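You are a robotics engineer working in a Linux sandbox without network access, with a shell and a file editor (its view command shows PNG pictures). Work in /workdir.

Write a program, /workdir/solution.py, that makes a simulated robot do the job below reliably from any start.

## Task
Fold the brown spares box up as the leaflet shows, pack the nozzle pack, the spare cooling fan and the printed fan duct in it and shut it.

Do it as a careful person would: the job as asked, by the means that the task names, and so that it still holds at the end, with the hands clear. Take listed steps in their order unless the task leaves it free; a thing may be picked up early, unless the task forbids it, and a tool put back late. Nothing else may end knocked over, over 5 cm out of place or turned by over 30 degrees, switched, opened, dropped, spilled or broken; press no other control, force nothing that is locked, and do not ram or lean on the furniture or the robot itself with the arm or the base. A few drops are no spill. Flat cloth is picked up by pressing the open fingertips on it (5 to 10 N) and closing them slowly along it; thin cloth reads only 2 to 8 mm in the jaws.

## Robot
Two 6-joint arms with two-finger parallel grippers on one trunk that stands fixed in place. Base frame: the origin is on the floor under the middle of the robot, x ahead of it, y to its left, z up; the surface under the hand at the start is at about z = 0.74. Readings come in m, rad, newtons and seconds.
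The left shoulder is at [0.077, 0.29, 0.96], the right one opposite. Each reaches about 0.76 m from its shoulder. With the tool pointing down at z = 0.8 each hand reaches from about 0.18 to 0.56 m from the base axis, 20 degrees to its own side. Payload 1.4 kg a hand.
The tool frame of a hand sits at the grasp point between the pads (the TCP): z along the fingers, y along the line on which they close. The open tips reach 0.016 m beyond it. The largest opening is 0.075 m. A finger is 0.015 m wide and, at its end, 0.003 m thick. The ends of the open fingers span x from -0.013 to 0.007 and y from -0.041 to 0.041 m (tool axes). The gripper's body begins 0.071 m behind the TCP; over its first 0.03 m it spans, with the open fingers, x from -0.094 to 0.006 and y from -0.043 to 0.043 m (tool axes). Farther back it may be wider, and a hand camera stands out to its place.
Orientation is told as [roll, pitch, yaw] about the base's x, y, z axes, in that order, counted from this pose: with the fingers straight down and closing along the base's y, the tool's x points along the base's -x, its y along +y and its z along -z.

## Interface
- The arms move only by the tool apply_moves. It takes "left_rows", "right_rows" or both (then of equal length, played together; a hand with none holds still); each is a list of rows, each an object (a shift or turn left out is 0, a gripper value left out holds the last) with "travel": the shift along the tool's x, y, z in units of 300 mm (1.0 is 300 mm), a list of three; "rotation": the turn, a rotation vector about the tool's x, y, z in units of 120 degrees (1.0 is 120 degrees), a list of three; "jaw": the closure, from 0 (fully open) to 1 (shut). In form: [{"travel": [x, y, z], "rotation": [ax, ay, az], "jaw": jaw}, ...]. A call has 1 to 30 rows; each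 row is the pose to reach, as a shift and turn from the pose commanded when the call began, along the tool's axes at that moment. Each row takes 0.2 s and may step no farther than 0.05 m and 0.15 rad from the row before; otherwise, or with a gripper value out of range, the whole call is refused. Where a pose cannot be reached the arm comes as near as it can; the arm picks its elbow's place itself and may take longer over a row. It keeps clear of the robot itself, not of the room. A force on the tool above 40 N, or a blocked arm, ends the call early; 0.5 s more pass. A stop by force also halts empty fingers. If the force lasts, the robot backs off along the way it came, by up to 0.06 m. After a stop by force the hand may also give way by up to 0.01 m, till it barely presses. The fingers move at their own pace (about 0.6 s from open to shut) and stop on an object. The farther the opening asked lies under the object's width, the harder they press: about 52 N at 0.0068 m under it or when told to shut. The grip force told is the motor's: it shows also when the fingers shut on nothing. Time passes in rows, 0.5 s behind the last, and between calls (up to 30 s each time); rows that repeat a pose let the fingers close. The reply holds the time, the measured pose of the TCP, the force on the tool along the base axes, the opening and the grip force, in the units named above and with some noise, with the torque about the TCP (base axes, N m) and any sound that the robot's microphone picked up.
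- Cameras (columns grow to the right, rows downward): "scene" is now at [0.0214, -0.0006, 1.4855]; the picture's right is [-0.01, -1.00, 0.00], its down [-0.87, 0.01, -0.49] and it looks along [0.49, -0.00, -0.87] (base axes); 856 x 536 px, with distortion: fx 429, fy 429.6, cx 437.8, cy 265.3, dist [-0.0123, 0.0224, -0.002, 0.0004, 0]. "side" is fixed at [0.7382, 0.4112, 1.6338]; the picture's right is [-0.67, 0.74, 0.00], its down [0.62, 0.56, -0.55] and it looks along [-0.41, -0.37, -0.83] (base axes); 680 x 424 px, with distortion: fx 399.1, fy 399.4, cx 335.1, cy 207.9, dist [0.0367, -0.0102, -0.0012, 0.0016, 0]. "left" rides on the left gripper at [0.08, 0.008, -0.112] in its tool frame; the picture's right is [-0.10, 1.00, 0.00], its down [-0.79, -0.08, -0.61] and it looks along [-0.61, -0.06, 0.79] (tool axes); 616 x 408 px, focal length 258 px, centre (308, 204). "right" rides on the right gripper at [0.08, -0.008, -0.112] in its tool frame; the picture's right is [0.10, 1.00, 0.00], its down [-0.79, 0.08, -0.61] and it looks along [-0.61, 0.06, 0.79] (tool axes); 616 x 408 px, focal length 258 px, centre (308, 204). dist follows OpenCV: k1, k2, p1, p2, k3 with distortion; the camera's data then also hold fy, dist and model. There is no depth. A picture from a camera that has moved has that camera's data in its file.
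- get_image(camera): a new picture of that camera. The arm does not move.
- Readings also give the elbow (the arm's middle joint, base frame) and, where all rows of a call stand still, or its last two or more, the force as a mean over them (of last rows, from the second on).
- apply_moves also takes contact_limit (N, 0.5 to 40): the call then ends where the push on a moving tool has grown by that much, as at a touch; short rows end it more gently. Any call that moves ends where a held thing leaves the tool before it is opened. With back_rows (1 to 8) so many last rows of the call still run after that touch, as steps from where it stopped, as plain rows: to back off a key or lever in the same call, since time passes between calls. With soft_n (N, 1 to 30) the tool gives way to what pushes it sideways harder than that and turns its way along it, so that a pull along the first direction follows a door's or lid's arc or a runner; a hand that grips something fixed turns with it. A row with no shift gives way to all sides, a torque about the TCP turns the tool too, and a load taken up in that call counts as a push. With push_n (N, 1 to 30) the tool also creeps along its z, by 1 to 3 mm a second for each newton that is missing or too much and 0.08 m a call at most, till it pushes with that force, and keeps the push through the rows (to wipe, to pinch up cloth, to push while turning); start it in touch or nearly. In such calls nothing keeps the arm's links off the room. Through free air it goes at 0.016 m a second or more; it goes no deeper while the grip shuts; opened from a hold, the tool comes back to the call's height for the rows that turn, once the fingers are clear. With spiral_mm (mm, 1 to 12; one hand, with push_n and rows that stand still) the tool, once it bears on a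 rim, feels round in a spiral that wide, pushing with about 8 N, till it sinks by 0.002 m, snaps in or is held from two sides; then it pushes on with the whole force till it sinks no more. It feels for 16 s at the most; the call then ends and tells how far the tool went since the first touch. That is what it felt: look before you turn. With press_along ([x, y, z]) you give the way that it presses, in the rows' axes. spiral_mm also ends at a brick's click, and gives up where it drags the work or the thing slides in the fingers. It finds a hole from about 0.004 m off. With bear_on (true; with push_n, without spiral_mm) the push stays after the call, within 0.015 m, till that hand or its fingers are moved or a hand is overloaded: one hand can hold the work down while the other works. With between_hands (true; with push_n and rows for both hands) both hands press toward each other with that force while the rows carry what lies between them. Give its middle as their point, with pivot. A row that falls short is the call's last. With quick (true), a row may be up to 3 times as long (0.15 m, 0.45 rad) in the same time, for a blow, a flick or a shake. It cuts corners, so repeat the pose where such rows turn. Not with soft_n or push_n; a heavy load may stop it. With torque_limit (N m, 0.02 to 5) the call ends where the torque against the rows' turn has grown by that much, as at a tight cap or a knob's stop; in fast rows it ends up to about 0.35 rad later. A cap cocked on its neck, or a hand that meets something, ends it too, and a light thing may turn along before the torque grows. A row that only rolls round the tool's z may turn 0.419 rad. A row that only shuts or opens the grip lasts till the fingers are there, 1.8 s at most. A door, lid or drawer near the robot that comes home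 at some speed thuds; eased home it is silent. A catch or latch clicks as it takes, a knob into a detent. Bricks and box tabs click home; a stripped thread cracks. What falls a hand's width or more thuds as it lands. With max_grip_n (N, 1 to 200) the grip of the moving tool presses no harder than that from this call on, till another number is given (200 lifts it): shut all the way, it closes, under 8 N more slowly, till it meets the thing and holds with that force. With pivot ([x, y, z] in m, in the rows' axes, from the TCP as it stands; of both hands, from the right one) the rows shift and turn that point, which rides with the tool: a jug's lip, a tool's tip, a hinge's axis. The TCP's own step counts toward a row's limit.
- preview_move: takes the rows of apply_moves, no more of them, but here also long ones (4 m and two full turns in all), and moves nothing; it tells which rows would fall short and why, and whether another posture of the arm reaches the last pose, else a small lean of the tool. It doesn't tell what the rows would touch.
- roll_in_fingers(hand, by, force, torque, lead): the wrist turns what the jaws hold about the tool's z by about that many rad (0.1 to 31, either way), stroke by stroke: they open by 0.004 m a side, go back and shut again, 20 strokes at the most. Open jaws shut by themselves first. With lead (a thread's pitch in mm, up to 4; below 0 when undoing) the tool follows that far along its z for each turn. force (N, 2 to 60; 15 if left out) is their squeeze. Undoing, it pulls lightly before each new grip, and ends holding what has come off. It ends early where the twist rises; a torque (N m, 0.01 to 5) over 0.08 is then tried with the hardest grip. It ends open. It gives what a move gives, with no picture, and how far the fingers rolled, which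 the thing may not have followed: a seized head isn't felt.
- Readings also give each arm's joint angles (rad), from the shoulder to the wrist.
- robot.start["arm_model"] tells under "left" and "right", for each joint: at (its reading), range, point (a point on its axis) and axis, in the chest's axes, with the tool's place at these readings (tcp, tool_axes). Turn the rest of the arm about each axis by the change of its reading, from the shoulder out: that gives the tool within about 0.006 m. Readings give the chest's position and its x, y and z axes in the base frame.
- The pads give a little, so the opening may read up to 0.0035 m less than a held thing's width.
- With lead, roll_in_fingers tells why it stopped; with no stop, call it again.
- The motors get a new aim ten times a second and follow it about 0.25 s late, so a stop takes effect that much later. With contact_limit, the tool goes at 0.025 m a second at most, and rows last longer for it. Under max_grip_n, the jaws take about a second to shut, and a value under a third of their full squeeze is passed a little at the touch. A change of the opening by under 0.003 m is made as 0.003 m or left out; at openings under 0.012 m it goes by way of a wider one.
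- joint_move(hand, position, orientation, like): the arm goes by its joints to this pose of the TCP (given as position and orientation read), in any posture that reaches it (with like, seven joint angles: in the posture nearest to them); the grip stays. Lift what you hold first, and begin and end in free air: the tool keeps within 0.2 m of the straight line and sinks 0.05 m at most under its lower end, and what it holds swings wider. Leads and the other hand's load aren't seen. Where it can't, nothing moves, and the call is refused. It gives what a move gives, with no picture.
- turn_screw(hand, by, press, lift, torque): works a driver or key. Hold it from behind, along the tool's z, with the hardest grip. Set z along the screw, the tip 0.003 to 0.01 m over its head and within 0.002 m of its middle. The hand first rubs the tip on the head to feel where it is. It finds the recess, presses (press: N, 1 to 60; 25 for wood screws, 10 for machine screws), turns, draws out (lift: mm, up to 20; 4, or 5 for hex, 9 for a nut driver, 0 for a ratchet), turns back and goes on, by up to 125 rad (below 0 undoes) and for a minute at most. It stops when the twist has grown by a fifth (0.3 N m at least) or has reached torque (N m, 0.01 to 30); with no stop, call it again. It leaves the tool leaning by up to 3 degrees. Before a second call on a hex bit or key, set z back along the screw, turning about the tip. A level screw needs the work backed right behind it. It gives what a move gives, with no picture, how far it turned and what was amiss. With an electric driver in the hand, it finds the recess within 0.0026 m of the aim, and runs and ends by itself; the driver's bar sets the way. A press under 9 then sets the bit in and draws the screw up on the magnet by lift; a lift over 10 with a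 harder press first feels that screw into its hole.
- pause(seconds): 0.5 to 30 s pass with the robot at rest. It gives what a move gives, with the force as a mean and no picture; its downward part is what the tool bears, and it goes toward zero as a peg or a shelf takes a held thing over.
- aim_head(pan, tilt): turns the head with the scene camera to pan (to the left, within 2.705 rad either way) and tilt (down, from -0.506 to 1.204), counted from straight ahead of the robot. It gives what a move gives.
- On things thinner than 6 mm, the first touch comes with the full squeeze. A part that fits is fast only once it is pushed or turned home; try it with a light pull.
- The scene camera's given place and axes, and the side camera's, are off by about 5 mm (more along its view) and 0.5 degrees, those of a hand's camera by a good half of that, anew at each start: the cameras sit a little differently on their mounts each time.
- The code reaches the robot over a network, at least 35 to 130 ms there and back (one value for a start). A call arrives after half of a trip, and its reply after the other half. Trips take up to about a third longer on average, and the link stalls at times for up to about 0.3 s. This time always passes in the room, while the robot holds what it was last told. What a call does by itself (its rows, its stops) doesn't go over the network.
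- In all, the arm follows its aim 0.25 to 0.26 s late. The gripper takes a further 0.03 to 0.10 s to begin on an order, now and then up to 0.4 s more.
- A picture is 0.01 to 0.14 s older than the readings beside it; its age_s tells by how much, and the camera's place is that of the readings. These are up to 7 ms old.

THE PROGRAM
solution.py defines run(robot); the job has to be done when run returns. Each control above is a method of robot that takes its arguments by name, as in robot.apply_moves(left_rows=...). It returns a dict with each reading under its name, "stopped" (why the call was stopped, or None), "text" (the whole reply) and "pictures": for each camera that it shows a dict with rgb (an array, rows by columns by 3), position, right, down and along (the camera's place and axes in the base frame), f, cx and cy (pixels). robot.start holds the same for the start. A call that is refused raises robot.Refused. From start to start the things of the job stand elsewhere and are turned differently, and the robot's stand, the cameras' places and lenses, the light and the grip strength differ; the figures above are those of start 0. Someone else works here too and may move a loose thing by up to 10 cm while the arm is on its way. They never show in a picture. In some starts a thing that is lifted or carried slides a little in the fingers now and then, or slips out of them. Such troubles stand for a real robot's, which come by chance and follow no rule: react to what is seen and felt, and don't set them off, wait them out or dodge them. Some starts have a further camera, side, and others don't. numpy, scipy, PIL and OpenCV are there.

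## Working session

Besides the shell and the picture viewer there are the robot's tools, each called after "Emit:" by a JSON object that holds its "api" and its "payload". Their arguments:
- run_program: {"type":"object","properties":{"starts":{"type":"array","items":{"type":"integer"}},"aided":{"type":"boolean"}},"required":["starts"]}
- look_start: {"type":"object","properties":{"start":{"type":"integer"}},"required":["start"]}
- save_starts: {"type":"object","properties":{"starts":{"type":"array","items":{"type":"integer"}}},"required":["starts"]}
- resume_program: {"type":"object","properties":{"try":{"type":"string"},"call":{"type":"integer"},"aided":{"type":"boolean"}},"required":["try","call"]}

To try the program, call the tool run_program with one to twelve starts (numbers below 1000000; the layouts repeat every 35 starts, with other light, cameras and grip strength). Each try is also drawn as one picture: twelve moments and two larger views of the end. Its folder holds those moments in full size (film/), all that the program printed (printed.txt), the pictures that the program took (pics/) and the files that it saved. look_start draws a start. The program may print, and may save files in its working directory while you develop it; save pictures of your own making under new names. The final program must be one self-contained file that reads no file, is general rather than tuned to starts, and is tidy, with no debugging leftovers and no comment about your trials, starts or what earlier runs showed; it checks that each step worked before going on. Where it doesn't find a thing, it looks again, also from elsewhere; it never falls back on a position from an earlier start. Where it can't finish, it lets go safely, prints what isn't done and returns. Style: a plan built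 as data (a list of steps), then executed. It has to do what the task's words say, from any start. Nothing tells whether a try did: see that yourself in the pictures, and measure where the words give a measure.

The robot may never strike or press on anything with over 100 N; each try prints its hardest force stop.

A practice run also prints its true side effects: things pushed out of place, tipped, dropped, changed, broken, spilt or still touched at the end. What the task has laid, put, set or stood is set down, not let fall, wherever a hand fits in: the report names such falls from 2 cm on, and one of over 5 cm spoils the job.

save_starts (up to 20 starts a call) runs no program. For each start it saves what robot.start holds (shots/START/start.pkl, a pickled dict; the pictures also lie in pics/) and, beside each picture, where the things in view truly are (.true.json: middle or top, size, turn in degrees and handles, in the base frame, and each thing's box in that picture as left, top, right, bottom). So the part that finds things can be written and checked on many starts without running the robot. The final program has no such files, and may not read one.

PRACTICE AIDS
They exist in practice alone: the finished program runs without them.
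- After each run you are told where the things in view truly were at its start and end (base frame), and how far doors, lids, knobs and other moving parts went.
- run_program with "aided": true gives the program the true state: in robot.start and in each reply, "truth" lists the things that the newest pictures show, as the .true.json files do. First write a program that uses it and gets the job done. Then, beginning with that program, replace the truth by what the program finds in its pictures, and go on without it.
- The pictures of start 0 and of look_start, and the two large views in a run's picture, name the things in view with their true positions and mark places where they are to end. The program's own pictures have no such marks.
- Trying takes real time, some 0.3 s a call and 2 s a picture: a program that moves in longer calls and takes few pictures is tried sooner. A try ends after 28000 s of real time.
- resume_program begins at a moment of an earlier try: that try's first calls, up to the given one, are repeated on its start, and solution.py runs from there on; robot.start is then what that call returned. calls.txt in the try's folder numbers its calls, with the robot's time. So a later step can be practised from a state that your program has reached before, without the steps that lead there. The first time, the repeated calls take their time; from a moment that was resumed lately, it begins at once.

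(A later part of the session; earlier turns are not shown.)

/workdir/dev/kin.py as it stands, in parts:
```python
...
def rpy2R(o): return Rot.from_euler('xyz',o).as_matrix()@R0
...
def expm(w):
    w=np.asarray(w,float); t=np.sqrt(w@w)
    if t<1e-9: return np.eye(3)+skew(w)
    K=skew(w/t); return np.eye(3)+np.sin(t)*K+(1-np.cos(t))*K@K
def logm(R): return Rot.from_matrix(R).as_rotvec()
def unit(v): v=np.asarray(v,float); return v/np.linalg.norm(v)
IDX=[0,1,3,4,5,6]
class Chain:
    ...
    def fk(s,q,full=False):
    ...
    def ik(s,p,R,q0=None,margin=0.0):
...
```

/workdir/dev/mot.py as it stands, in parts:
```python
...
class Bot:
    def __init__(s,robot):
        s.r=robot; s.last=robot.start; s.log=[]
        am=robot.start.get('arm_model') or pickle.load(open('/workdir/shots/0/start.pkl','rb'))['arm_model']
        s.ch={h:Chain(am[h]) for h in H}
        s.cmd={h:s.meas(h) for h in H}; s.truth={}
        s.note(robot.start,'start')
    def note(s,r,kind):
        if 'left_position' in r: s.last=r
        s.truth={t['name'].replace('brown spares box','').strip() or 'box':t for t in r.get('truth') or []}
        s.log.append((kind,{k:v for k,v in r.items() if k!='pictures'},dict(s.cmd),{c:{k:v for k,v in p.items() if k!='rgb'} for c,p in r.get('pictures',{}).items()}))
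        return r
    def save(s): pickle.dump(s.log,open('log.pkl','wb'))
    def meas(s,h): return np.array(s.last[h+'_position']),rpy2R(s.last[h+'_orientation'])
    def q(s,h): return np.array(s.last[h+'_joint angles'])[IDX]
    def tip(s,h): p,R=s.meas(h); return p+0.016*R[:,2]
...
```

```bash
cd /workdir; ls runs/004_start0/pics | tail -14 | tr '\n' ' '; cat > dev/mont.py <<'EOF'
import sys,cv2,numpy as np,glob
def mont(files,out,cols=3,scale=1.0,crop=None,rot=False):
    ims=[]
    for f in files:
        im=cv2.imread(f) if isinstance(f,str) else f
        if crop and isinstance(f,str) and ('scene' in f or 'film' in f): im=im[crop[1]:crop[3],crop[0]:crop[2]]
        if rot and isinstance(f,str) and ('left' in f.split('/')[-1] or 'right' in f.split('/')[-1]): im=cv2.rotate(im,cv2.ROTATE_180)
        if ims: 
            s=min(ims[0].shape[1]/im.shape[1],ims[0].shape[0]/im.shape[0]); im=cv2.resize(im,None,fx=s,fy=s,interpolation=cv2.INTER_CUBIC)
            c=np.zeros_like(ims[0]); c[:im.shape[0],:im.shape[1]]=im[:c.shape[0],:c.shape[1]]; im=c
        else: im=cv2.resize(im,None,fx=scale,fy=scale,interpolation=cv2.INTER_CUBIC)
        if isinstance(f,str): cv2.putText(im,f.split('/')[-1][:-4],(5,18),0,.55,(0,255,255),1)
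        ims.append(im)
    while len(ims)%cols: ims.append(np.zeros_like(ims[0]))
    cv2.imwrite(out,np.vstack([np.hstack(ims[i:i+cols]) for i in range(0,len(ims),cols)]))
if __name__=='__main__':
    import argparse
    a=argparse.ArgumentParser(); a.add_argument('f',nargs='+'); a.add_argument('-o',default='/workdir/tmp/a.png'); a.add_argument('-c',type=int,default=3); a.add_argument('-s',type=float,default=1); a.add_argument('--crop',type=int,nargs=4); a.add_argument('-r',action='store_true')
    a=a.parse_args(); mont(a.f,a.o,a.c,a.s,a.crop,a.r)
EOF
python3 dev/mont.py runs/004_start0/pics/{048,050,052,054}_left.png -c 2 -s 1.3 -r
```

```text
050_right.json 050_right.png 052_right.json 052_right.png 055_left.json 055_left.png 057_left.json 057_left.png 059_left.json 059_left.png 062_left.json 062_left.png 063_scene.json 063_scene.png [ WARN:0@0.015] global loadsave.cpp:275 findDecoder imread_('runs/004_start0/pics/048_left.png'): can't open/read file: check file path/integrity
Traceback (most recent call last):
  File "/workdir/dev/mont.py", line 19, in <module>
    a=a.parse_args(); mont(a.f,a.o,a.c,a.s,a.crop,a.r)
                      ~~~~^^^^^^^^^^^^^^^^^^^^^^^^^^^^
  File "/workdir/dev/mont.py", line 11, in mont
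    else: im=cv2.resize(im,None,fx=scale,fy=scale,interpolation=cv2.INTER_CUBIC)
             ~~~~~~~~~~^^^^^^^^^^^^^^^^^^^^^^^^^^^^^^^^^^^^^^^^^^^^^^^^^^^^^^^^^
cv2.error: OpenCV(4.12.0) /io/opencv/modules/imgproc/src/resize.cpp:4208: error: (-215:Assertion failed) !ssize.empty() in function 'resize'
```

View /workdir/tmp/a.png

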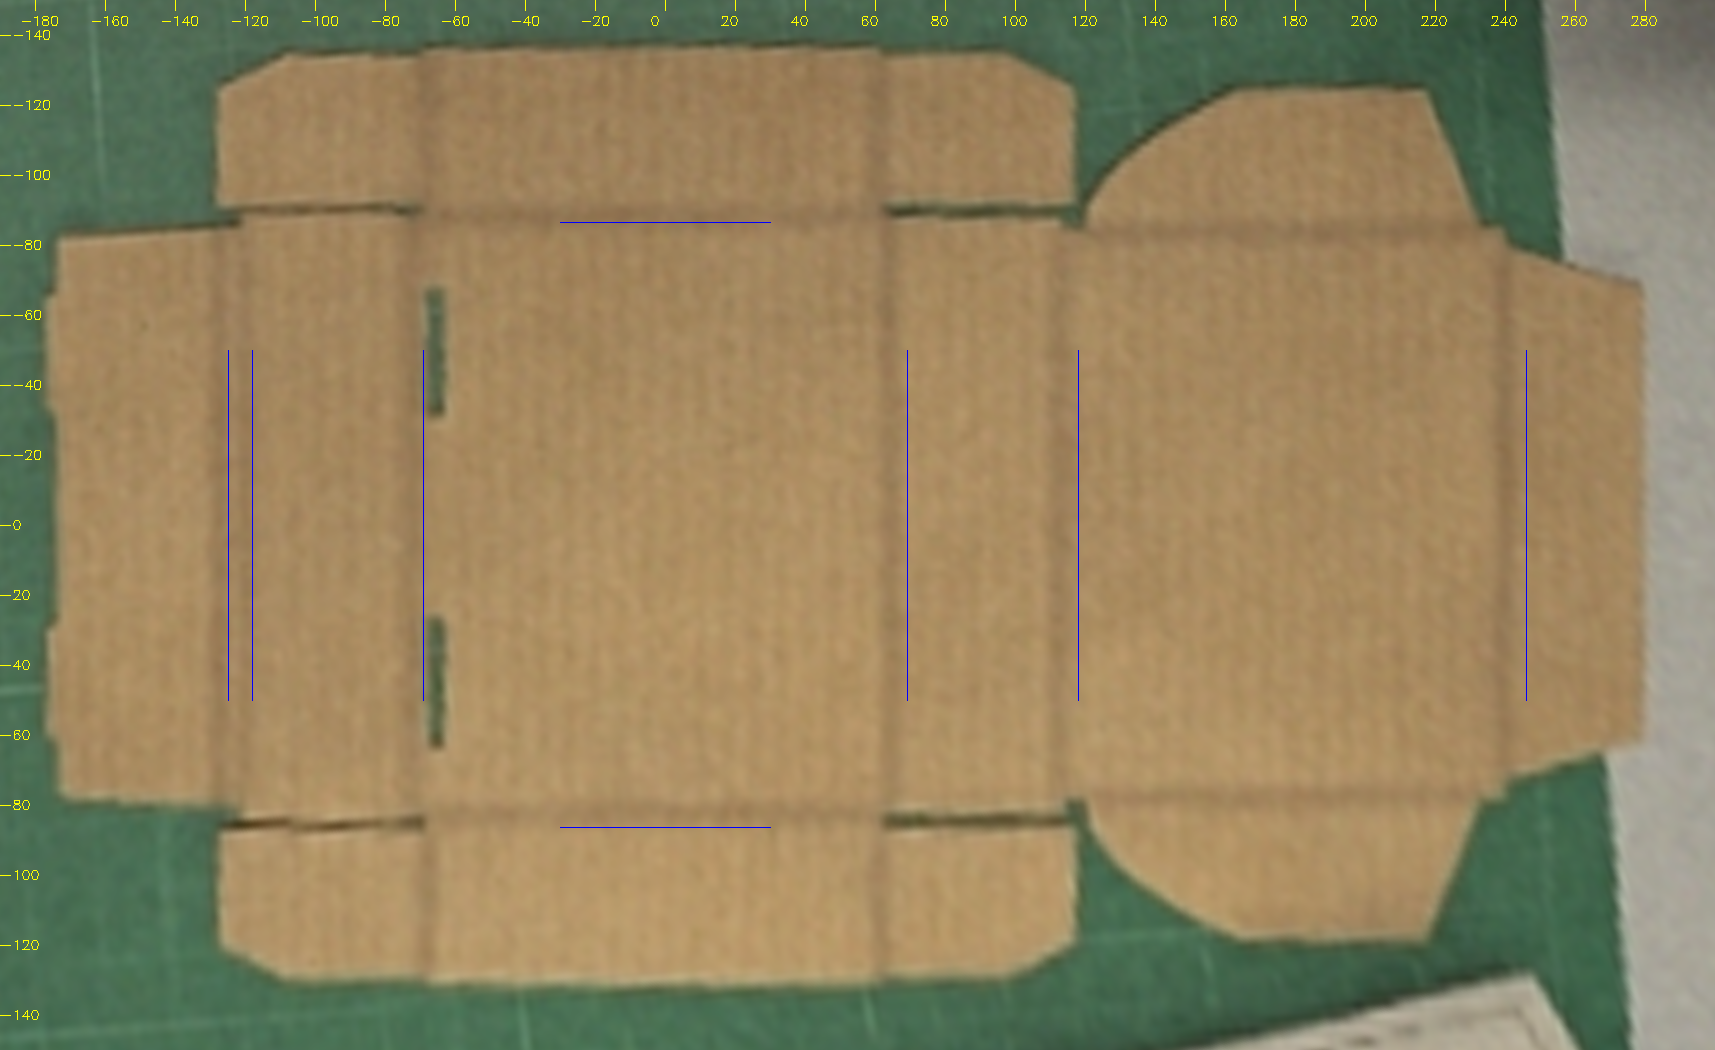

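```bash
cd /workdir; python3 dev/mont.py runs/004_start0/pics/{055,057,059,062}_left.png -c 2 -s 1.2 -r
```

```text
(no output)
```

View /workdir/tmp/a.png

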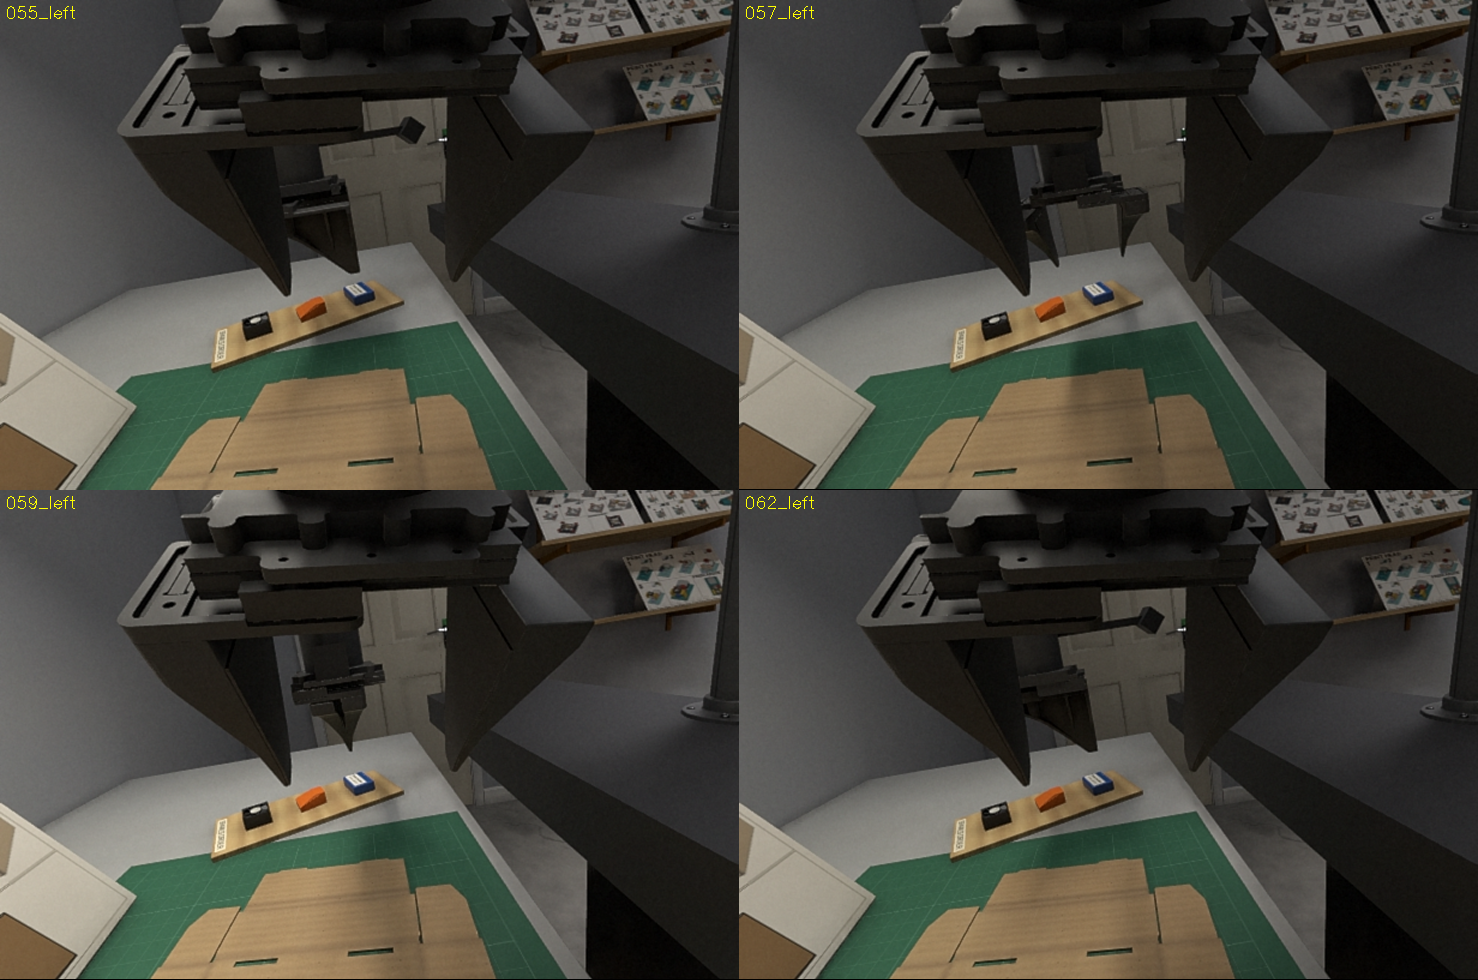

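```bash
cd /workdir; cat > dev/box.py <<'EOF'
import numpy as np,cv2
from kin import *
T=0.0028
def _sym(h): return h+[(-x,y) for x,y in reversed(h)]
def _mir(p): return [(-x,y) for x,y in reversed(p)]
SIDE=[(86.5,-65.7),(135.7,-65.7),(135.7,65.7),(86.5,65.7)]
FEAR=[(88.5,-125),(125,-125),(134.5,-106),(134.5,-65.7),(88.5,-65.7)]
BEAR=[(88.5,65.7),(134.5,65.7),(134.5,103.5),(124.5,121.5),(88.5,121.5)]
WING=[(82,124.5),(91,127),(100,135),(110,148),(122,168),(122,224),(82,239)]
# name: parent, hinge point, outward direction, outline (mm, flat)
PANELS={
 'base':(None,None,None,_sym([(86.5,-69.1),(86.5,69.2)])),
 'sideL':('base',(-86.5,0),(-1,0),_mir(SIDE)),'sideR':('base',(86.5,0),(1,0),SIDE),
 'fearL':('sideL',(-111,-65.7),(0,-1),_mir(FEAR)),'fearR':('sideR',(111,-65.7),(0,-1),FEAR),
 'bearL':('sideL',(-111,65.7),(0,1),_mir(BEAR)),'bearR':('sideR',(111,65.7),(0,1),BEAR),
 'front':('base',(0,-69.1),(0,-1),_sym([(86.5,-118),(86.5,-69.1)])),
 'top':('front',(0,-118),(0,-1),_sym([(84,-124.7),(84,-118)])),
 'inner':('top',(0,-124.7),(0,-1),_sym([(81,-171.5),(84,-124.7)])),
 'back':('base',(0,69.2),(0,1),_sym([(86.5,69.2),(86.5,118.1)])),
 'lid':('back',(0,118.1),(0,1),_sym([(83,118.1),(83,246.2)])),
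 'wingL':('lid',(-82,182),(-1,0),_mir(WING)),'wingR':('lid',(82,182),(1,0),WING),
 'flap':('lid',(0,246.2),(0,1),_sym([(77,246.2),(65.5,286)]))}
NAMES=list(PANELS); HINGES=NAMES[1:]; PI={n:i for i,n in enumerate(NAMES)}
TRUTH={'left side':'sideL','right side':'sideR','left front ear':'fearL','right front ear':'fearR','left back ear':'bearL','right back ear':'bearR','front wall':'front','wall top':'top','inner wall':'inner','back wall':'back','lid':'lid','left lid wing':'wingL','right lid wing':'wingR','lid flap':'flap'}
POLY=[np.array(PANELS[n][3])/1e3 for n in NAMES]
def frames(ang):
    """pose of each panel in the box frame; ang: dict of degrees"""
    out={}
    for n,(par,pt,d,_) in PANELS.items():
        if par is None: out[n]=(np.eye(3),np.zeros(3)); continue
        Rp,tp=out[par]; c=np.array([pt[0],pt[1],0])/1e3
        Rl=expm(np.array([d[1],-d[0],0.])*np.radians(ang.get(n,0)))
        out[n]=(Rp@Rl,Rp@(c-Rl@c)+tp)
    return out
def _inside(P,pts,m=0.0):
    e=np.roll(P,-1,0)-P; n=np.stack([e[:,1],-e[:,0]],1); n/=np.linalg.norm(n,axis=1)[:,None]
    return (pts@n.T-(n*P).sum(1)<m).all(-1)
def _samples(step=0.004):
    S=[]
    def add(i,a,b,kind=None):
        L=np.linalg.norm(b-a); d=(b-a)/L; n=np.array([d[1],-d[0]]); k=max(1,int(L/step))
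        for u in (np.arange(k)+.5)/k:
            p=a+(b-a)*u; kk=kind; other=-1
            if kk is None:
                kk=0
                for j,Q in enumerate(POLY):
                    if j!=i and _inside(Q,(p+n*0.0004)[None],1e-6)[0]: kk=1; other=j
                if kk==1 and other>i: continue
                if kk==0 and NAMES[i]=='inner' and p[1]<-0.171 and 0.032<abs(p[0])<0.065: p=p+n*0.0025
            S.append((i,p[0],p[1],n[0],n[1],kk,other))
    for i,P in enumerate(POLY):
        for a,b in zip(P,np.roll(P,-1,0)): add(i,a,b)
    for s in(-1,1):
        x0,x1=sorted([s*.030,s*.067])
        add(0,np.array([x1,-.0645]),np.array([x0,-.0645]),2); add(0,np.array([x0,-.0597]),np.array([x1,-.0597]),2)
    return np.array(S)
SAM=_samples(); S_I=SAM[:,0].astype(int); S_P=np.c_[SAM[:,1:3],0*SAM[:,0]]; S_N=np.c_[SAM[:,3:5],0*SAM[:,0]]; S_K=SAM[:,5].astype(int); S_O=SAM[:,6].astype(int)
class Cam:
    def __init__(s,c):
        s.p=np.array(c['position'],float); u,_,v=np.linalg.svd(np.array([c['right'],c['down'],c['along']],float).T); s.R=u@v
        s.f=np.array([c['f'],c.get('fy',c['f'])]); s.c=np.array([c['cx'],c['cy']]); s.dist=np.array(c.get('dist',np.zeros(5)),float)
        s.rgb=c.get('rgb')
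    def proj(s,P):
        d=(P-s.p)@s.R; z=np.maximum(d[...,2],1e-3); x=d[...,0]/z; y=d[...,1]/z
        k1,k2,p1,p2,k3=s.dist; r2=np.minimum(x*x+y*y,3); g=1+k1*r2+k2*r2**2+k3*r2**3
        return np.stack([x*g+2*p1*x*y+p2*(r2+2*x*x), y*g+p1*(r2+2*y*y)+2*p2*x*y],-1)*s.f+s.c-0.5
    def ray(s,uv):
        K=np.array([[s.f[0],0,s.c[0]-.5],[0,s.f[1],s.c[1]-.5],[0,0,1]])
        n=cv2.undistortPoints(np.array(uv,float).reshape(-1,1,2),K,s.dist).reshape(-1,2)
        return np.c_[n,np.ones(len(n))]@s.R.T
    def onplane(s,uv,z):
        r=s.ray(uv); return s.p+r*((z-s.p[2])/r[:,2])[:,None]
def Rz(a): return expm([0,0,a])
EOF
cat > tmp/cal.py <<'EOF'
import sys,glob,json,pickle; sys.path.insert(0,'dev')
from box import *
from scipy.ndimage import map_coordinates as mc
from scipy.optimize import least_squares
def load(p):
    c=json.load(open(p[:-4]+'.json')); c['rgb']=cv2.imread(p)[...,::-1]; return Cam(c)
def fit(cam,Rb,tb,dbg=None):
    im=cv2.GaussianBlur(cam.rgb.astype(np.float32),(0,0),0.7)
    rg=(im[...,0]-im[...,1]); s=im.sum(-1)+30
    ch=rg/s; lum=im.mean(-1)
    sel=(S_K!=1)
    P=S_P[sel]@Rb.T+tb; N=S_N[sel]@Rb.T
    R0_,p0=cam.R.copy(),cam.p.copy()
    def setp(x): cam.R=expm(x[3:])@R0_; cam.p=p0+x[:3]
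    x=np.zeros(6)
    for rad in [25,18,12,8,5,3,3]:
        setp(x)
        facing=((cam.p-P)*N).sum(1)>0
        Q=P+np.where(facing,-1,1)[:,None]*np.array([0,0,T/2])*(0 if 0 else 1)
        Q=P+np.array([0,0,T/2])*np.where(facing,1,1)[:,None]
        Q=np.where(facing[:,None],P-[0,0,T/2],Q)
        uv=cam.proj(Q); tn=cam.proj(Q+np.cross([0,0,1],N)*.001)-uv; n=np.stack([tn[:,1],-tn[:,0]],1); n/=np.linalg.norm(n,axis=1)[:,None]
        n*=np.sign(((cam.proj(Q+N*.001)-uv)*n).sum(1))[:,None]
        ts=np.arange(-rad-2,rad+2.01,0.5); g=uv[:,None]+n[:,None]*ts[None,:,None]
        v=mc(rg,[g[...,1],g[...,0]],order=1,cval=np.nan); c=mc(ch,[g[...,1],g[...,0]],order=1,cval=np.nan)
        d=v[:,3:-5]-v[:,5:-3]; ok=(c[:,:-8]>0.035)&(c[:,8:]<-0.02)
        d=np.where(ok&np.isfinite(d),d,0); k=(d*np.exp(-.5*(ts[4:-4]/rad)**2)).argmax(1); i=np.arange(len(k)); good=(d[i,k]>2)&(k>0)&(k<d.shape[1]-1)&(((Q-cam.p)@cam.R)[:,2]>0.03)
        k=np.clip(k,1,d.shape[1]-2); a,b,cc=d[i,k-1],d[i,k],d[i,k+1]
        off=ts[4:-4][k]+0.5*np.clip(0.5*(a-cc)/np.minimum(a-2*b+cc,-1e-6),-1,1)
        tgt=uv+n*off[:,None]
        def res(x):
            setp(x); return np.r_[((cam.proj(Q[good])-tgt[good])*n[good]).sum(1),x[:3]/0.03,x[3:]/0.2]
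        r=least_squares(res,x,loss='cauchy',f_scale=max(0.5,rad/6),x_scale=[.01]*3+[.05]*3); x=r.x
    setp(x)
    e=res(x)[:-6]
    if dbg is not None:
        px=np.linalg.norm(cam.proj(Q+N*.001)-cam.proj(Q),axis=1)
        pxn=((cam.proj(Q+N*.001)-cam.proj(Q))*n).sum(1)
        for j,ee,pp in zip(np.where(sel)[0][good],e,pxn[good]): 
            if pp>0.6: dbg.setdefault(j,[]).append(-ee/pp)
    return x,good.sum(),np.median(np.abs(e)),R0_,p0
if __name__=='__main__':
  dbg={}; out=[]
  for run in sys.argv[1:]:
    log=pickle.load(open(run+'/log.pkl','rb'))
    tr={t['name'].replace('brown spares box','').strip() or 'box':t for t in log[0][1]['truth']}
    c=np.array(tr['box']['centre']); num=den=0
    a=np.radians(tr['box']['yaw'])
    for n in ('lid','inner wall','back wall','front wall'):
        if n in tr: p=Rz(-a)@(np.array(tr[n]['centre'])-c); num-=p[0]*p[1]; den+=p[1]**2
    a+=num/den; c[2]=0.74+T/2
    files=sorted(f for f in glob.glob(run+'/pics/*.png') if not f.split('/')[-1].startswith('000'))
    pics=[l for l in log if l[0]=='pic']
    for f,l in zip(files,pics):
        h=f.split('_')[-1][:-4]
        if h not in('left','right') or int(f.split('/')[-1][:3])>53: continue
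        cam=load(f); x,n,e,R0_,p0=fit(cam,Rz(a),c,dbg)
        p=np.array(l[1][h+'_position']); R=rpy2R(l[1][h+'_orientation']); tip=p+.016*R[:,2]
        dt=cam.p+expm(x[3:])@(tip-p0)-tip
        print(f[-13:],n,round(e,2),'tip',np.round(tip*1e3).astype(int),'dtip',np.round(dt*1e3,1),'drot',np.round(np.degrees(x[3:]),1),'in tool',np.round(np.degrees(R.T@x[3:]),1),np.round(R.T@dt*1e3,1))
        out.append((run,h,l[1][h+'_joint angles'],p,R,dt,x[3:],n,e,l[2][h]))
  pickle.dump((dbg,out),open('tmp/dbg.pkl','wb'))
EOF
python3 tmp/cal.py runs/004_start0 runs/004_start3
```

```text
Traceback (most recent call last):
  File "/workdir/tmp/cal.py", line 58, in <module>
    p=np.array(l[1][h+'_position']); R=rpy2R(l[1][h+'_orientation']); tip=p+.016*R[:,2]
               ~~~~^^^^^^^^^^^^^^^
KeyError: 'left_position'
```

```bash
cd /workdir; python3 - <<'EOF'
import pickle
log=pickle.load(open('runs/004_start0/log.pkl','rb'))
l=[l for l in log if l[0]=='pic'][0]; print({k:v for k,v in l[1].items() if k!='truth'},l[3])
EOF
sed -i "s/pics=\[l for l in log if l\[0\]=='pic'\]/pics=[log[i-1] for i,l in enumerate(log) if l[0]=='pic']/" tmp/cal.py; python3 tmp/cal.py runs/004_start0 runs/004_start3
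```

```text
{'stopped': None, 'text': 'taken', 'taken': ''} {'left': {'position': array([0.2798, 0.1678, 1.0332]), 'right': array([ 0.0981,  0.9952, -0.0031]), 'down': array([ 0.783 , -0.0752,  0.6175]), 'along': array([ 0.6143, -0.063 , -0.7866]), 'f': 258.4, 'cx': 308.0, 'cy': 204.0, 'age_s': 0.05}}
/003_left.png 235 0.25 tip [360 159 906] dtip [ 1.5  4.5 -1.8] drot [1.  2.  1.6] in tool [-1.   2.  -1.6] [-1.5  4.5  1.8]
/005_left.png 163 0.22 tip [418 160 844] dtip [ 2.2  4.5 -1.7] drot [0.8 2.  1.7] in tool [-0.8  2.  -1.7] [-2.2  4.5  1.7]
/007_left.png 132 0.21 tip [421 159 787] dtip [ 1.9  4.8 -1.3] drot [0.8 2.1 1.6] in tool [-0.8  2.1 -1.6] [-1.9  4.8  1.3]
/010_left.png 208 0.27 tip [420 101 834] dtip [ 2.5  8.  -0.6] drot [1.5 1.8 2.1] in tool [ 0.2  2.3 -2.1] [3.9 7.4 0.6]
/012_left.png 192 0.28 tip [419 160 832] dtip [-0.5  3.5 -2.2] drot [1.5 2.3 1.6] in tool [ 2.2  1.7 -1.6] [ 3.5 -0.2  2.2]
/014_left.png 169 0.22 tip [410  80 830] dtip [ 3.5  6.9 -0.2] drot [1.7 1.7 1.8] in tool [ 1.5  1.2 -2.3] [ 6.7  3.8 -1.1]
/017_left.png 171 0.27 tip [408  78 834] dtip [-0.4  7.8 -6.1] drot [1.3 2.9 1.3] in tool [ 2.   1.6 -2.2] [ 9.7 -0.8  1.7]
/019_left.png 159 0.28 tip [433 194 840] dtip [-0.3  3.3 -6.8] drot [-0.1  2.   1.1] in tool [-0.5  2.  -1. ] [3.9 3.2 5.7]
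/021_left.png 126 0.34 tip [426 202 840] dtip [ 2.6  6.6 -2.3] drot [0.5 1.  2. ] in tool [-0.8  1.7 -1.3] [-2.2  5.   5.1]
/024_left.png 160 0.19 tip [427 190 841] dtip [-0.3  0.8 -2.7] drot [0.2 2.8 1.8] in tool [-0.5  1.9 -2.7] [0.8 1.7 2.1]
/026_left.png 267 0.47 tip [308 237 820] dtip [ 0.9  4.4 -3.7] drot [0.  2.2 1.5] in tool [-0.2  2.2 -1.5] [-0.3  4.3  3.8]
/028_left.png 206 0.35 tip [309 236 818] dtip [ 0.6  3.8 -3.2] drot [-0.2  2.3  1.3] in tool [-1.3  1.9 -1.3] [-2.2  3.1  3.3]
/030_left.png 251 0.28 tip [357 195 898] dtip [ 0.7  5.4 -3.1] drot [0.4 2.1 1.8] in tool [-0.7  2.1 -1.7] [-0.3  5.3  3.3]
034_right.png 272 0.24 tip [361   2 904] dtip [ 4.8 -1.9 -6.5] drot [-2.5 -1.3  1.6] in tool [ 2.4  1.4 -1.6] [-1.  -5.   6.5]
036_right.png 267 0.31 tip [383  52 840] dtip [  3.1  -5.5 -11.3] drot [-3.  -1.   1.5] in tool [ 2.5  2.  -1.6] [ 3.1 -5.6 11.3]
038_right.png 212 0.38 tip [380  51 778] dtip [ 6.3 -4.5 -7.2] drot [-2.3 -1.4  1.5] in tool [ 2.5  1.2 -1.5] [ 0.4 -7.7  7.1]
041_right.png 213 0.28 tip [381  48 830] dtip [ 5.3 -2.8 -7.8] drot [-2.6 -1.2  1.4] in tool [ 1.2  2.6 -1.4] [ 2.7 -5.4  7.8]
043_right.png 196 0.26 tip [378  49 830] dtip [ 2.7 -3.6 -8.7] drot [-2.5 -1.2  1.9] in tool [ 2.8 -0.5 -1.8] [-1.6 -4.2  8.7]
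045_right.png 206 0.4 tip [406 154 831] dtip [  4.9  -3.8 -10.9] drot [-3.3 -1.7  0.6] in tool [ 2.6  1.8 -2. ] [ 5.6 -6.1  9.4]
048_right.png 144 0.31 tip [444 208 840] dtip [  5.   -0.8 -12.8] drot [-2.7 -1.6  1.2] in tool [ 1.4  1.4 -2.7] [ 6.6 -4.7 11.1]
050_right.png 211 0.27 tip [379 108 832] dtip [  2.8  -3.4 -12.7] drot [-2.7 -1.5  1.2] in tool [ 2.7 -0.7 -1.8] [-2.7 -9.   9.6]
052_right.png 279 0.26 tip [361   0 902] dtip [ 4.5 -1.  -6.7] drot [-2.3 -1.3  1.6] in tool [ 2.4  1.2 -1.6] [-1.7 -4.3  6.7]
/003_left.png 290 0.25 tip [362 160 906] dtip [-0.4  3.7 -3.4] drot [1.2 0.  1.6] in tool [-1.2  0.  -1.6] [0.4 3.7 3.4]
/005_left.png 234 0.26 tip [416 159 844] dtip [-0.4  2.2 -2.5] drot [1.2 0.3 1.5] in tool [-1.2  0.3 -1.5] [0.4 2.2 2.5]
/007_left.png 197 0.24 tip [420 159 787] dtip [-0.3  2.1 -2.6] drot [1.2 0.3 1.6] in tool [-1.2  0.3 -1.6] [0.3 2.1 2.6]
/010_left.png 178 0.21 tip [422 101 835] dtip [-0.6  4.8 -2. ] drot [1.7 0.2 1.8] in tool [-1.1  1.4 -1.8] [3.8 3.  2. ]
/012_left.png 175 0.25 tip [420 158 832] dtip [-2.7  5.6 -1.7] drot [1.5 0.2 1.6] in tool [ 0.1  1.5 -1.6] [ 5.8 -2.2  1.7]
/014_left.png 144 0.18 tip [401  85 835] dtip [ 1.8  7.  -0.6] drot [2.4 0.2 1.1] in tool [-0.   1.9 -1.8] [ 6.9  2.3 -0.2]
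/016_left.png 152 0.24 tip [407  77 835] dtip [-1.3  7.1 -3.5] drot [1.9 2.  1. ] in tool [ 1.3  2.2 -1.5] [ 7.9 -1.3 -0.5]
/019_left.png 221 0.25 tip [432 194 838] dtip [ 0.9  1.3 -4.4] drot [-0.2  0.7  1.7] in tool [-0.7  0.7 -1.5] [1.6 1.3 4.2]
/021_left.png 173 0.26 tip [427 202 839] dtip [ 3.9  3.9 -2.3] drot [ 0.5 -0.5  1.6] in tool [-0.7  0.2 -1.6] [-3.5  2.4  4.2]
/023_left.png 183 0.23 tip [427 189 838] dtip [-2.  -0.7 -3.6] drot [0.9 1.4 1.9] in tool [-1.2  0.7 -2.1] [2.5 0.6 3.2]
/025_left.png 237 0.24 tip [306 234 820] dtip [ 0.2  1.6 -3.6] drot [0.8 0.3 1.9] in tool [-1.1  0.3 -1.7] [0.3 1.6 3.6]
/028_left.png 248 0.26 tip [308 235 819] dtip [ 1.   1.9 -4.7] drot [0.6 0.1 1.4] in tool [-0.7 -0.3 -1.3] [-1.3  1.4  4.8]
/030_left.png 286 0.26 tip [356 193 898] dtip [-0.3  2.7 -3.9] drot [0.8 0.1 1.8] in tool [-1.1  0.1 -1.7] [0.9 2.7 3.8]
034_right.png 221 0.23 tip [360   2 905] dtip [ 2.8  2.5 -7.5] drot [-1.8 -0.2  0.7] in tool [ 1.1  1.4 -0.7] [-3.5 -1.   7.5]
036_right.png 208 0.23 tip [388  59 838] dtip [ -0.2  -1.7 -12. ] drot [-2.2  0.   0.6] in tool [ 1.1  1.8 -0.7] [ 2.2 -0.6 11.9]
038_right.png 150 0.23 tip [376  48 779] dtip [ 3.1 -1.1 -8.5] drot [-1.8 -0.1  0.8] in tool [ 1.1  1.5 -0.8] [-0.9 -3.3  8.5]
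040_right.png 206 0.22 tip [381  50 832] dtip [ 1.8 -1.6 -7.4] drot [-2.2  0.2  0.6] in tool [-0.2  2.2 -0.6] [ 1.5 -1.8  7.4]
043_right.png 214 0.23 tip [377  50 830] dtip [ 4.3 -0.4 -7.6] drot [-2.1 -0.   0.9] in tool [ 2.   0.6 -0.9] [-4.1 -1.7  7.5]
045_right.png 225 0.25 tip [404 154 832] dtip [  6.1  -2.2 -10.6] drot [-3.  -0.1  0.4] in tool [ 1.3  2.4 -1.2] [ 3.7 -6.3 10.1]
047_right.png 167 0.25 tip [444 209 841] dtip [  7.7  -0.4 -11.5] drot [-2.9 -0.2  0.7] in tool [ 0.9  2.4 -1.7] [ 4.5 -6.6 11.3]
050_right.png 268 0.28 tip [379 108 832] dtip [ 6.3 -0.1 -9.7] drot [-2.4 -0.4  0.6] in tool [ 2.4 -0.1 -0.7] [-6.4 -4.7  8.5]
052_right.png 219 0.25 tip [361   1 902] dtip [ 2.2  1.6 -7.7] drot [-2.   0.1  0.7] in tool [ 1.   1.7 -0.7] [-2.5 -1.   7.7]
```

```bash
cd /workdir; cat > tmp/cal2.py <<'EOF'
import sys,pickle; sys.path.insert(0,'dev')
from box import *
from scipy.optimize import least_squares
dbg,out=pickle.load(open('tmp/dbg.pkl','rb'))
am=pickle.load(open('shots/0/start.pkl','rb'))['arm_model']
ch={h:Chain(am[h]) for h in am}
print('fk err',np.round(np.max([np.abs(ch[o[1]].fk(np.array(o[2])[IDX])[0]-o[3]) for o in out],0)*1e3,2))
def tau(c,q):
    p,R,J,P=c.fk(q,True); A=J[3:].T
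    ms=[(1,(P[1]+P[2])/2,1.47),(2,(P[2]+P[3])/2,0.98),(3,(P[3]+P[4])/2,0.47),(4,P[5],0.4),(5,P[5]+0.04*R[:,2],0.6)]
    return np.array([sum(A[j]@np.cross(x-P[j],[0,0,-9.81*m]) for k,x,m in ms if k>=j) for j in range(6)])
keys=sorted({(o[0],o[1]) for o in out})
D=[]
for o in out:
    q=np.array(o[2])[IDX]; p,R,J,P=ch[o[1]].fk(q,True); tip=p+.016*R[:,2]; A=J[3:].T
    Jt=np.vstack([np.cross(A,tip-P).T,A.T]); qc,_=ch[o[1]].ik(*o[9],q)
    D.append((keys.index((o[0],o[1])),Jt,tau(ch[o[1]],q),R,np.r_[o[5],o[6]],qc-q))
def pred(x,d,use):
    k,Jt,t,R,y,eq=d; b=x[18+k*12:30+k*12]
    dq=b[:6]+x[:6]*t+use*x[6:12]*np.tanh(t/0.3)+use*x[12:18]*eq
    e=Jt@dq; e[:3]+=R@(b[6:9]+np.cross(b[9:12],[-.08,0,.128])); e[3:]+=R@b[9:12]; return e
for use in (0,1):
    def res(x):
        r=[(pred(x,d,use)-d[4])/np.array([.001]*3+[.004]*3) for d in D]
        return np.r_[np.concatenate(r),x[:6]/.02,x[6:12]/.01,x[12:18]/.5,(x[18:].reshape(-1,12)/np.array([.03]*6+[.002]*3+[.005]*3)).ravel()]
    r=least_squares(res,np.zeros(18+12*len(keys))); x=r.x
    E=np.array([pred(x,d,use)-d[4] for d in D])
    print('rms',np.round(E[:,:3].std(0)*1e3,2),np.round(np.degrees(E[:,3:].std(0)),2))
    print('compl',np.round(x[:6],4),'bl',np.round(x[6:12],4),'eq',np.round(x[12:18],2))
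    for k,b in zip(keys,x[18:].reshape(-1,12)): print(k,np.round(np.degrees(b[:6]),2),np.round(b[6:9]*1e3,1),np.round(np.degrees(b[9:]),2))
print(np.round(np.degrees(np.std([d[5] for d in D if np.abs(d[5]).max()<.06],0)),2))
import collections
g=collections.defaultdict(list)
for j,v in dbg.items(): g[(NAMES[S_I[j]],round(S_N[j,0],1),round(S_N[j,1],1),S_K[j])]+=v
print([(k[0],float(k[1]),float(k[2]),round(float(np.median(v)),1)) for k,v in g.items() if len(v)>15 and abs(np.median(v))>0.3])
EOF
python3 tmp/cal2.py
```

```text
fk err [0.62 0.49 0.68]
rms [1.44 1.36 1.14] [0.25 0.23 0.34]
compl [ 0.     -0.001  -0.0003  0.0108  0.0011 -0.    ] bl [-0.  0. -0.  0.  0.  0.] eq [-0.  0. -0. -0.  0. -0.]
('runs/004_start0', 'left') [-0.7   2.01 -1.73  2.08  0.42  1.  ] [-1.4  0.6  0.7] [ 0.46  0.31 -0.06]
('runs/004_start0', 'right') [ 0.42  2.65 -1.88  0.82  2.5  -1.41] [-0.2 -0.2  1.2] [ 0.03  0.14 -0.03]
('runs/004_start3', 'left') [-0.05  0.87 -0.49  0.64  1.7   1.56] [ 0.8 -0.5  2.5] [ 0.78  0.25 -0.02]
('runs/004_start3', 'right') [-0.2   3.06 -2.77  1.84  1.28 -0.99] [-3.2  3.   2.3] [ 0.01  0.1  -0.16]
rms [1.3  1.29 1.13] [0.24 0.23 0.35]
compl [ 0.     -0.0012  0.0002  0.0015 -0.0047 -0.    ] bl [-0.      0.0124 -0.0106  0.0105  0.0027 -0.    ] eq [ 0.03 -0.   -0.01 -0.03 -0.03  0.01]
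('runs/004_start0', 'left') [-0.78  1.41 -1.3   2.12  0.33  0.96] [-1.7  0.6  0.6] [ 0.42  0.25 -0.05]
('runs/004_start0', 'right') [ 0.4   2.13 -1.59  0.75  2.53 -1.42] [ 0.  -0.   1.2] [-0.02  0.16 -0.04]
('runs/004_start3', 'left') [-0.13  0.27 -0.04  0.66  1.61  1.51] [ 0.5 -0.5  2.4] [ 0.73  0.19 -0.02]
('runs/004_start3', 'right') [-0.2   2.56 -2.51  1.79  1.31 -1.  ] [-3.   3.1  2.3] [-0.03  0.12 -0.17]
[0.15 0.56 0.58 0.35 0.2  0.16]
[('fearL', 1.0, -0.0, -1.4), ('fearR', -1.0, -0.0, -2.3), ('bearL', 0.0, 1.0, 0.7), ('bearL', 1.0, -0.0, -1.4), ('bearR', 0.0, 1.0, 1.1), ('back', 0.0, 1.0, 0.7), ('lid', 1.0, -0.0, -1.0), ('wingL', -0.8, -0.6, 0.8), ('wingL', -0.3, -1.0, -0.4), ('base', 0.0, -1.0, -0.3), ('fearR', 0.9, -0.4, -0.8), ('fearR', 1.0, -0.0, -0.5), ('bearR', 1.0, -0.0, -0.8), ('bearR', 0.9, 0.5, -0.8), ('wingR', 1.0, -0.0, 0.4), ('flap', 1.0, 0.3, -0.4), ('fearL', -1.0, -0.0, -0.6), ('fearL', -0.9, -0.4, -0.9), ('bearR', -1.0, -0.0, -2.0), ('wingR', 0.7, -0.7, 0.4), ('wingR', 0.8, -0.6, 1.1), ('wingR', 0.9, -0.5, 0.6), ('bearL', -1.0, -0.0, -0.7), ('bearL', -0.9, 0.5, -0.5), ('wingL', -1.0, -0.0, 0.4)]
```

```bash
cd /workdir
cat > dev/mot.py <<'EOF'
import numpy as np,pickle,functools
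from kin import *
from box import TRUTH,Rz
H=('left','right')
LOG=open('log.txt','w',buffering=1); log=functools.partial(print,file=LOG)
np.set_printoptions(suppress=True,linewidth=200)
OFF0={'left':[-0.7,2.01,-1.73,2.08,0.42,1.0],'right':[0.42,2.65,-1.88,0.82,2.5,-1.41]}
COMPL=np.array([0,-.001,-.0003,.0108,.0011,0])
def tau(c,q):
    p,R,J,P=c.fk(q,True); A=J[3:].T
    ms=[(1,(P[1]+P[2])/2,1.47),(2,(P[2]+P[3])/2,0.98),(3,(P[3]+P[4])/2,0.47),(4,P[5],0.4),(5,P[5]+0.04*R[:,2],0.6)]
    return np.array([sum(A[j]@np.cross(x-P[j],[0,0,-9.81*m]) for k,x,m in ms if k>=j) for j in range(6)])
class Bot:
    def __init__(s,robot,state=None):
        s.r=robot; s.last=robot.start; s.log=[]
        am=pickle.load(open('/workdir/shots/0/start.pkl','rb'))['arm_model']
        s.ch={h:Chain(am[h],(0,-.0001,.9601)) for h in H}; s.off={h:np.radians(OFF0[h]) for h in H}
        s.truth={}; s.jaw={}
        if state:
            l=pickle.load(open('/workdir/runs/'+state[0]+'/log.pkl','rb')); l=[x for x in l if x[4]['n']<=state[1]]
            s.cmd=l[-1][2]; s.raw=l[-1][4]['raw']; s.qc=l[-1][4]['qc']; s.last=[x[1] for x in l if 'left_position' in x[1]][-1]; s.n=state[1]-1; s.truth=l[-1][4]['truth']
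        else:
            s.raw={h:(np.array(s.last[h+'_position']),rpy2R(s.last[h+'_orientation'])) for h in H}; s.cmd={h:s.meas(h) for h in H}; s.qc={h:s.q(h) for h in H}; s.n=-1
        s.note(robot.start,'start')
    def note(s,r,kind):
        s.n+=1
        if 'left_position' in r: s.last=r
        s.fresh={TRUTH.get(n,n):t for t in r.get('truth') or [] for n in [t['name'].replace('brown spares box','').strip() or 'box']}
        s.truth.update(s.fresh)
        s.log.append((kind,{k:v for k,v in r.items() if k!='pictures'},dict(s.cmd),{c:{k:v for k,v in p.items() if k!='rgb'} for c,p in r.get('pictures',{}).items()},dict(n=s.n,raw=dict(s.raw),qc=dict(s.qc),truth=dict(s.truth))))
        return r
    def save(s): pickle.dump(s.log,open('log.pkl','wb'))
    def q(s,h): return np.array(s.last[h+'_joint angles'])[IDX]
    def dq(s,h,q): return s.off[h]+COMPL*tau(s.ch[h],q)
    def meas(s,h): q=s.q(h); return s.ch[h].fk(q+s.dq(h,q))
    def frame(s):
        b=s.truth['box']; s.c=np.array(b['centre'][:2]+[0.74]); s.Rb=Rz(np.radians(b['yaw']))
    def P(s,tip,z,x=None,y=None,t=(0,0)):
        """tool pose from tip point (mm, box frame), finger direction and rough x or y axis"""
        z=unit(z)
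        if x is not None: x=unit(np.array(x)-np.dot(x,z)*z); y=np.cross(z,x)
        else: y=unit(np.array(y)-np.dot(y,z)*z); x=np.cross(y,z)
        R=s.Rb@np.column_stack([x,y,z])
        return s.c+s.Rb@np.array(tip)/1e3-R@np.array([t[0]/1e3,t[1]/1e3,.016]),R
    def tip(s,h): p,R=s.meas(h); return s.Rb.T@(p+0.016*R[:,2]-s.c)*1e3
    def pic(s,c): return s.note(s.r.get_image(camera=c),'pic')['pictures'][c]
    def go(s,left=None,right=None,jaw={},v=0.04,w=0.13,**kw):
        paths={h:([P] if isinstance(P,tuple) else P) for h,P in (('left',left),('right',right)) if P is not None}
        for h in jaw:
            if h not in paths: paths[h]=[s.cmd[h]]
        n=max(len(p) for p in paths.values())
        seq={h:[] for h in paths}; cur=dict(s.cmd)
        for i in range(n):
            nx={h:p[min(i,len(p)-1)] for h,p in paths.items()}
            k=max(1,int(np.ceil(max(max(np.linalg.norm(nx[h][0]-cur[h][0])/v,np.linalg.norm(logm(cur[h][1].T@nx[h][1]))/w) for h in paths)-1e-6)))
            for h in paths:
                rv=logm(cur[h][1].T@nx[h][1])
                seq[h]+=[(cur[h][0]+(nx[h][0]-cur[h][0])*j/k,cur[h][1]@expm(rv*j/k)) for j in range(1,k+1)]
                cur[h]=nx[h]
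        raw={};qs={}
        for h in seq:
            q=s.qc[h]; raw[h]=[]; qs[h]=[]; c=s.ch[h]
            for p,R in seq[h]:
                d=s.dq(h,q); lim=c.lim; c.lim=lim+d[:,None]; qt,e=c.ik(p,R,q+d,0.02); c.lim=lim
                q=qt-d; raw[h].append(c.fk(q)); qs[h].append(q)
                if e>0.002: log('   IK short',h,round(e,3),np.round(q,2))
        N=len(next(iter(seq.values())))
        for a in range(0,N,30):
            args={}
            for h in seq:
                p0,Rc=s.raw[h]
                args[h+'_rows']=[dict(travel=(Rc.T@(p-p0)/0.3).tolist(),rotation=(logm(Rc.T@R)/np.radians(120)).tolist(),**({'jaw':jaw[h]} if h in jaw else {})) for p,R in raw[h][a:a+30]]
            r=s.r.apply_moves(**args,**kw)
            for h in seq: s.cmd[h]=seq[h][a:a+30][-1]; s.raw[h]=raw[h][a:a+30][-1]; s.qc[h]=qs[h][a:a+30][-1]
            s.note(r,'go')
            extra=[l for l in r['text'].split('\n') if not l.startswith(('left_','right_','t:','chest','head','left joints','right joints'))]
            if extra: log('   >>',extra)
            if r['stopped'] or any('short' in l for l in extra):
                log('STOPPED',r['stopped'])
                for h in seq: s.cmd[h]=s.meas(h); s.qc[h]=s.q(h); s.raw[h]=s.ch[h].fk(s.q(h))
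                break
        return r
    def show(s,hs,tag=''):
        o=f'{s.n:3d} {tag}'
        for h in hs:
            h={'l':'left','r':'right'}[h]
            p,R=s.meas(h); pc,Rc=s.cmd[h]; t=s.tip(h); e=t-s.Rb.T@(pc+.016*Rc[:,2]-s.c)*1e3
            o+=f" {h[0]}:{t[0]:.0f},{t[1]:.0f},{t[2]:.1f} e {e[0]:.0f},{e[1]:.0f},{e[2]:.0f} F {','.join(f'{x:.0f}' for x in s.Rb.T@s.last[h+'_contact_force'])} g{s.last[h+'_finger_gap']*1e3:.0f} |"
        b=s.fresh.get('box')
        if b: d=s.Rb.T@(np.array(b['centre'])-s.c)*1e3; o+=f" box {d[0]:.0f},{d[1]:.0f},{d[2]:.0f} y{b['yaw']:.0f} t{b['tilt']}"
        log(o,' '.join(f"{n}={t['now']:.0f}" for n,t in s.fresh.items() if 'now' in t and abs(t['now'])>0.5))
def S(a): return np.sin(np.radians(a))
def C(a): return np.cos(np.radians(a))
def runner(f,state=None):
    def run(robot):
        b=Bot(robot,state)
        try: f(b)
        finally: b.save()
    return run
EOF
cat > solution.py <<'EOF'
import sys; sys.path.insert(0,'/workdir/dev')
from mot import *
def f(b):
    b.frame(); P=b.P
    zr=(0,S(30),-C(30)); xr=(0,-1,0)
    zl=(S(35),0,-C(35)); xl=(0,1,0)
    b.go(left=P((-155,10,120),zl,xl),right=P((40,-30,150),zr,xr),jaw={'left':1,'right':1}); b.show('lr')
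    b.go(left=P((-155,10,20),zl,xl),right=P((40,-30,20),zr,xr)); b.show('lr')
    b.pic('scene')
    for z in (10,5,0,-5,-10): b.go(left=P((-155,10,max(z,-5)),zl,xl),right=P((40,-30,z),zr,xr)); b.show('lr')
    for x in (-145,-137,-132,-127): b.go(left=P((x,10,-3),zl,xl)); b.show('lr')
    b.pic('left')
    for z in (1,5,10,15): b.go(left=P((-127,10,z),zl,xl)); b.show('l')
    b.pic('left');b.pic('scene'); b.show('l')
    def arc(a,r=30): return P((-86.5-r*C(a)-5*S(a),10,1.4+r*S(a)-5*C(a)),zl,xl)
    for a in (30,60):
        b.go(left=arc(a),v=.01); b.show('l')
    b.go(left=P((-150,10,25),zl,xl),v=.01); b.show('l','rel')
    for a in (90,105,120,135):
        b.go(left=[arc(x,35) for x in range(60,a+1,15)],v=.01); b.show('l'); b.pic('scene')
        b.go(left=P((-130,10,35),zl,xl),v=.01); b.show('l','rel')
    b.note(b.r.pause(seconds=10),'p'); b.show('l')
    b.pic('scene'); b.show('l')
run=runner(f)
EOF
```

```text
(no output)
```

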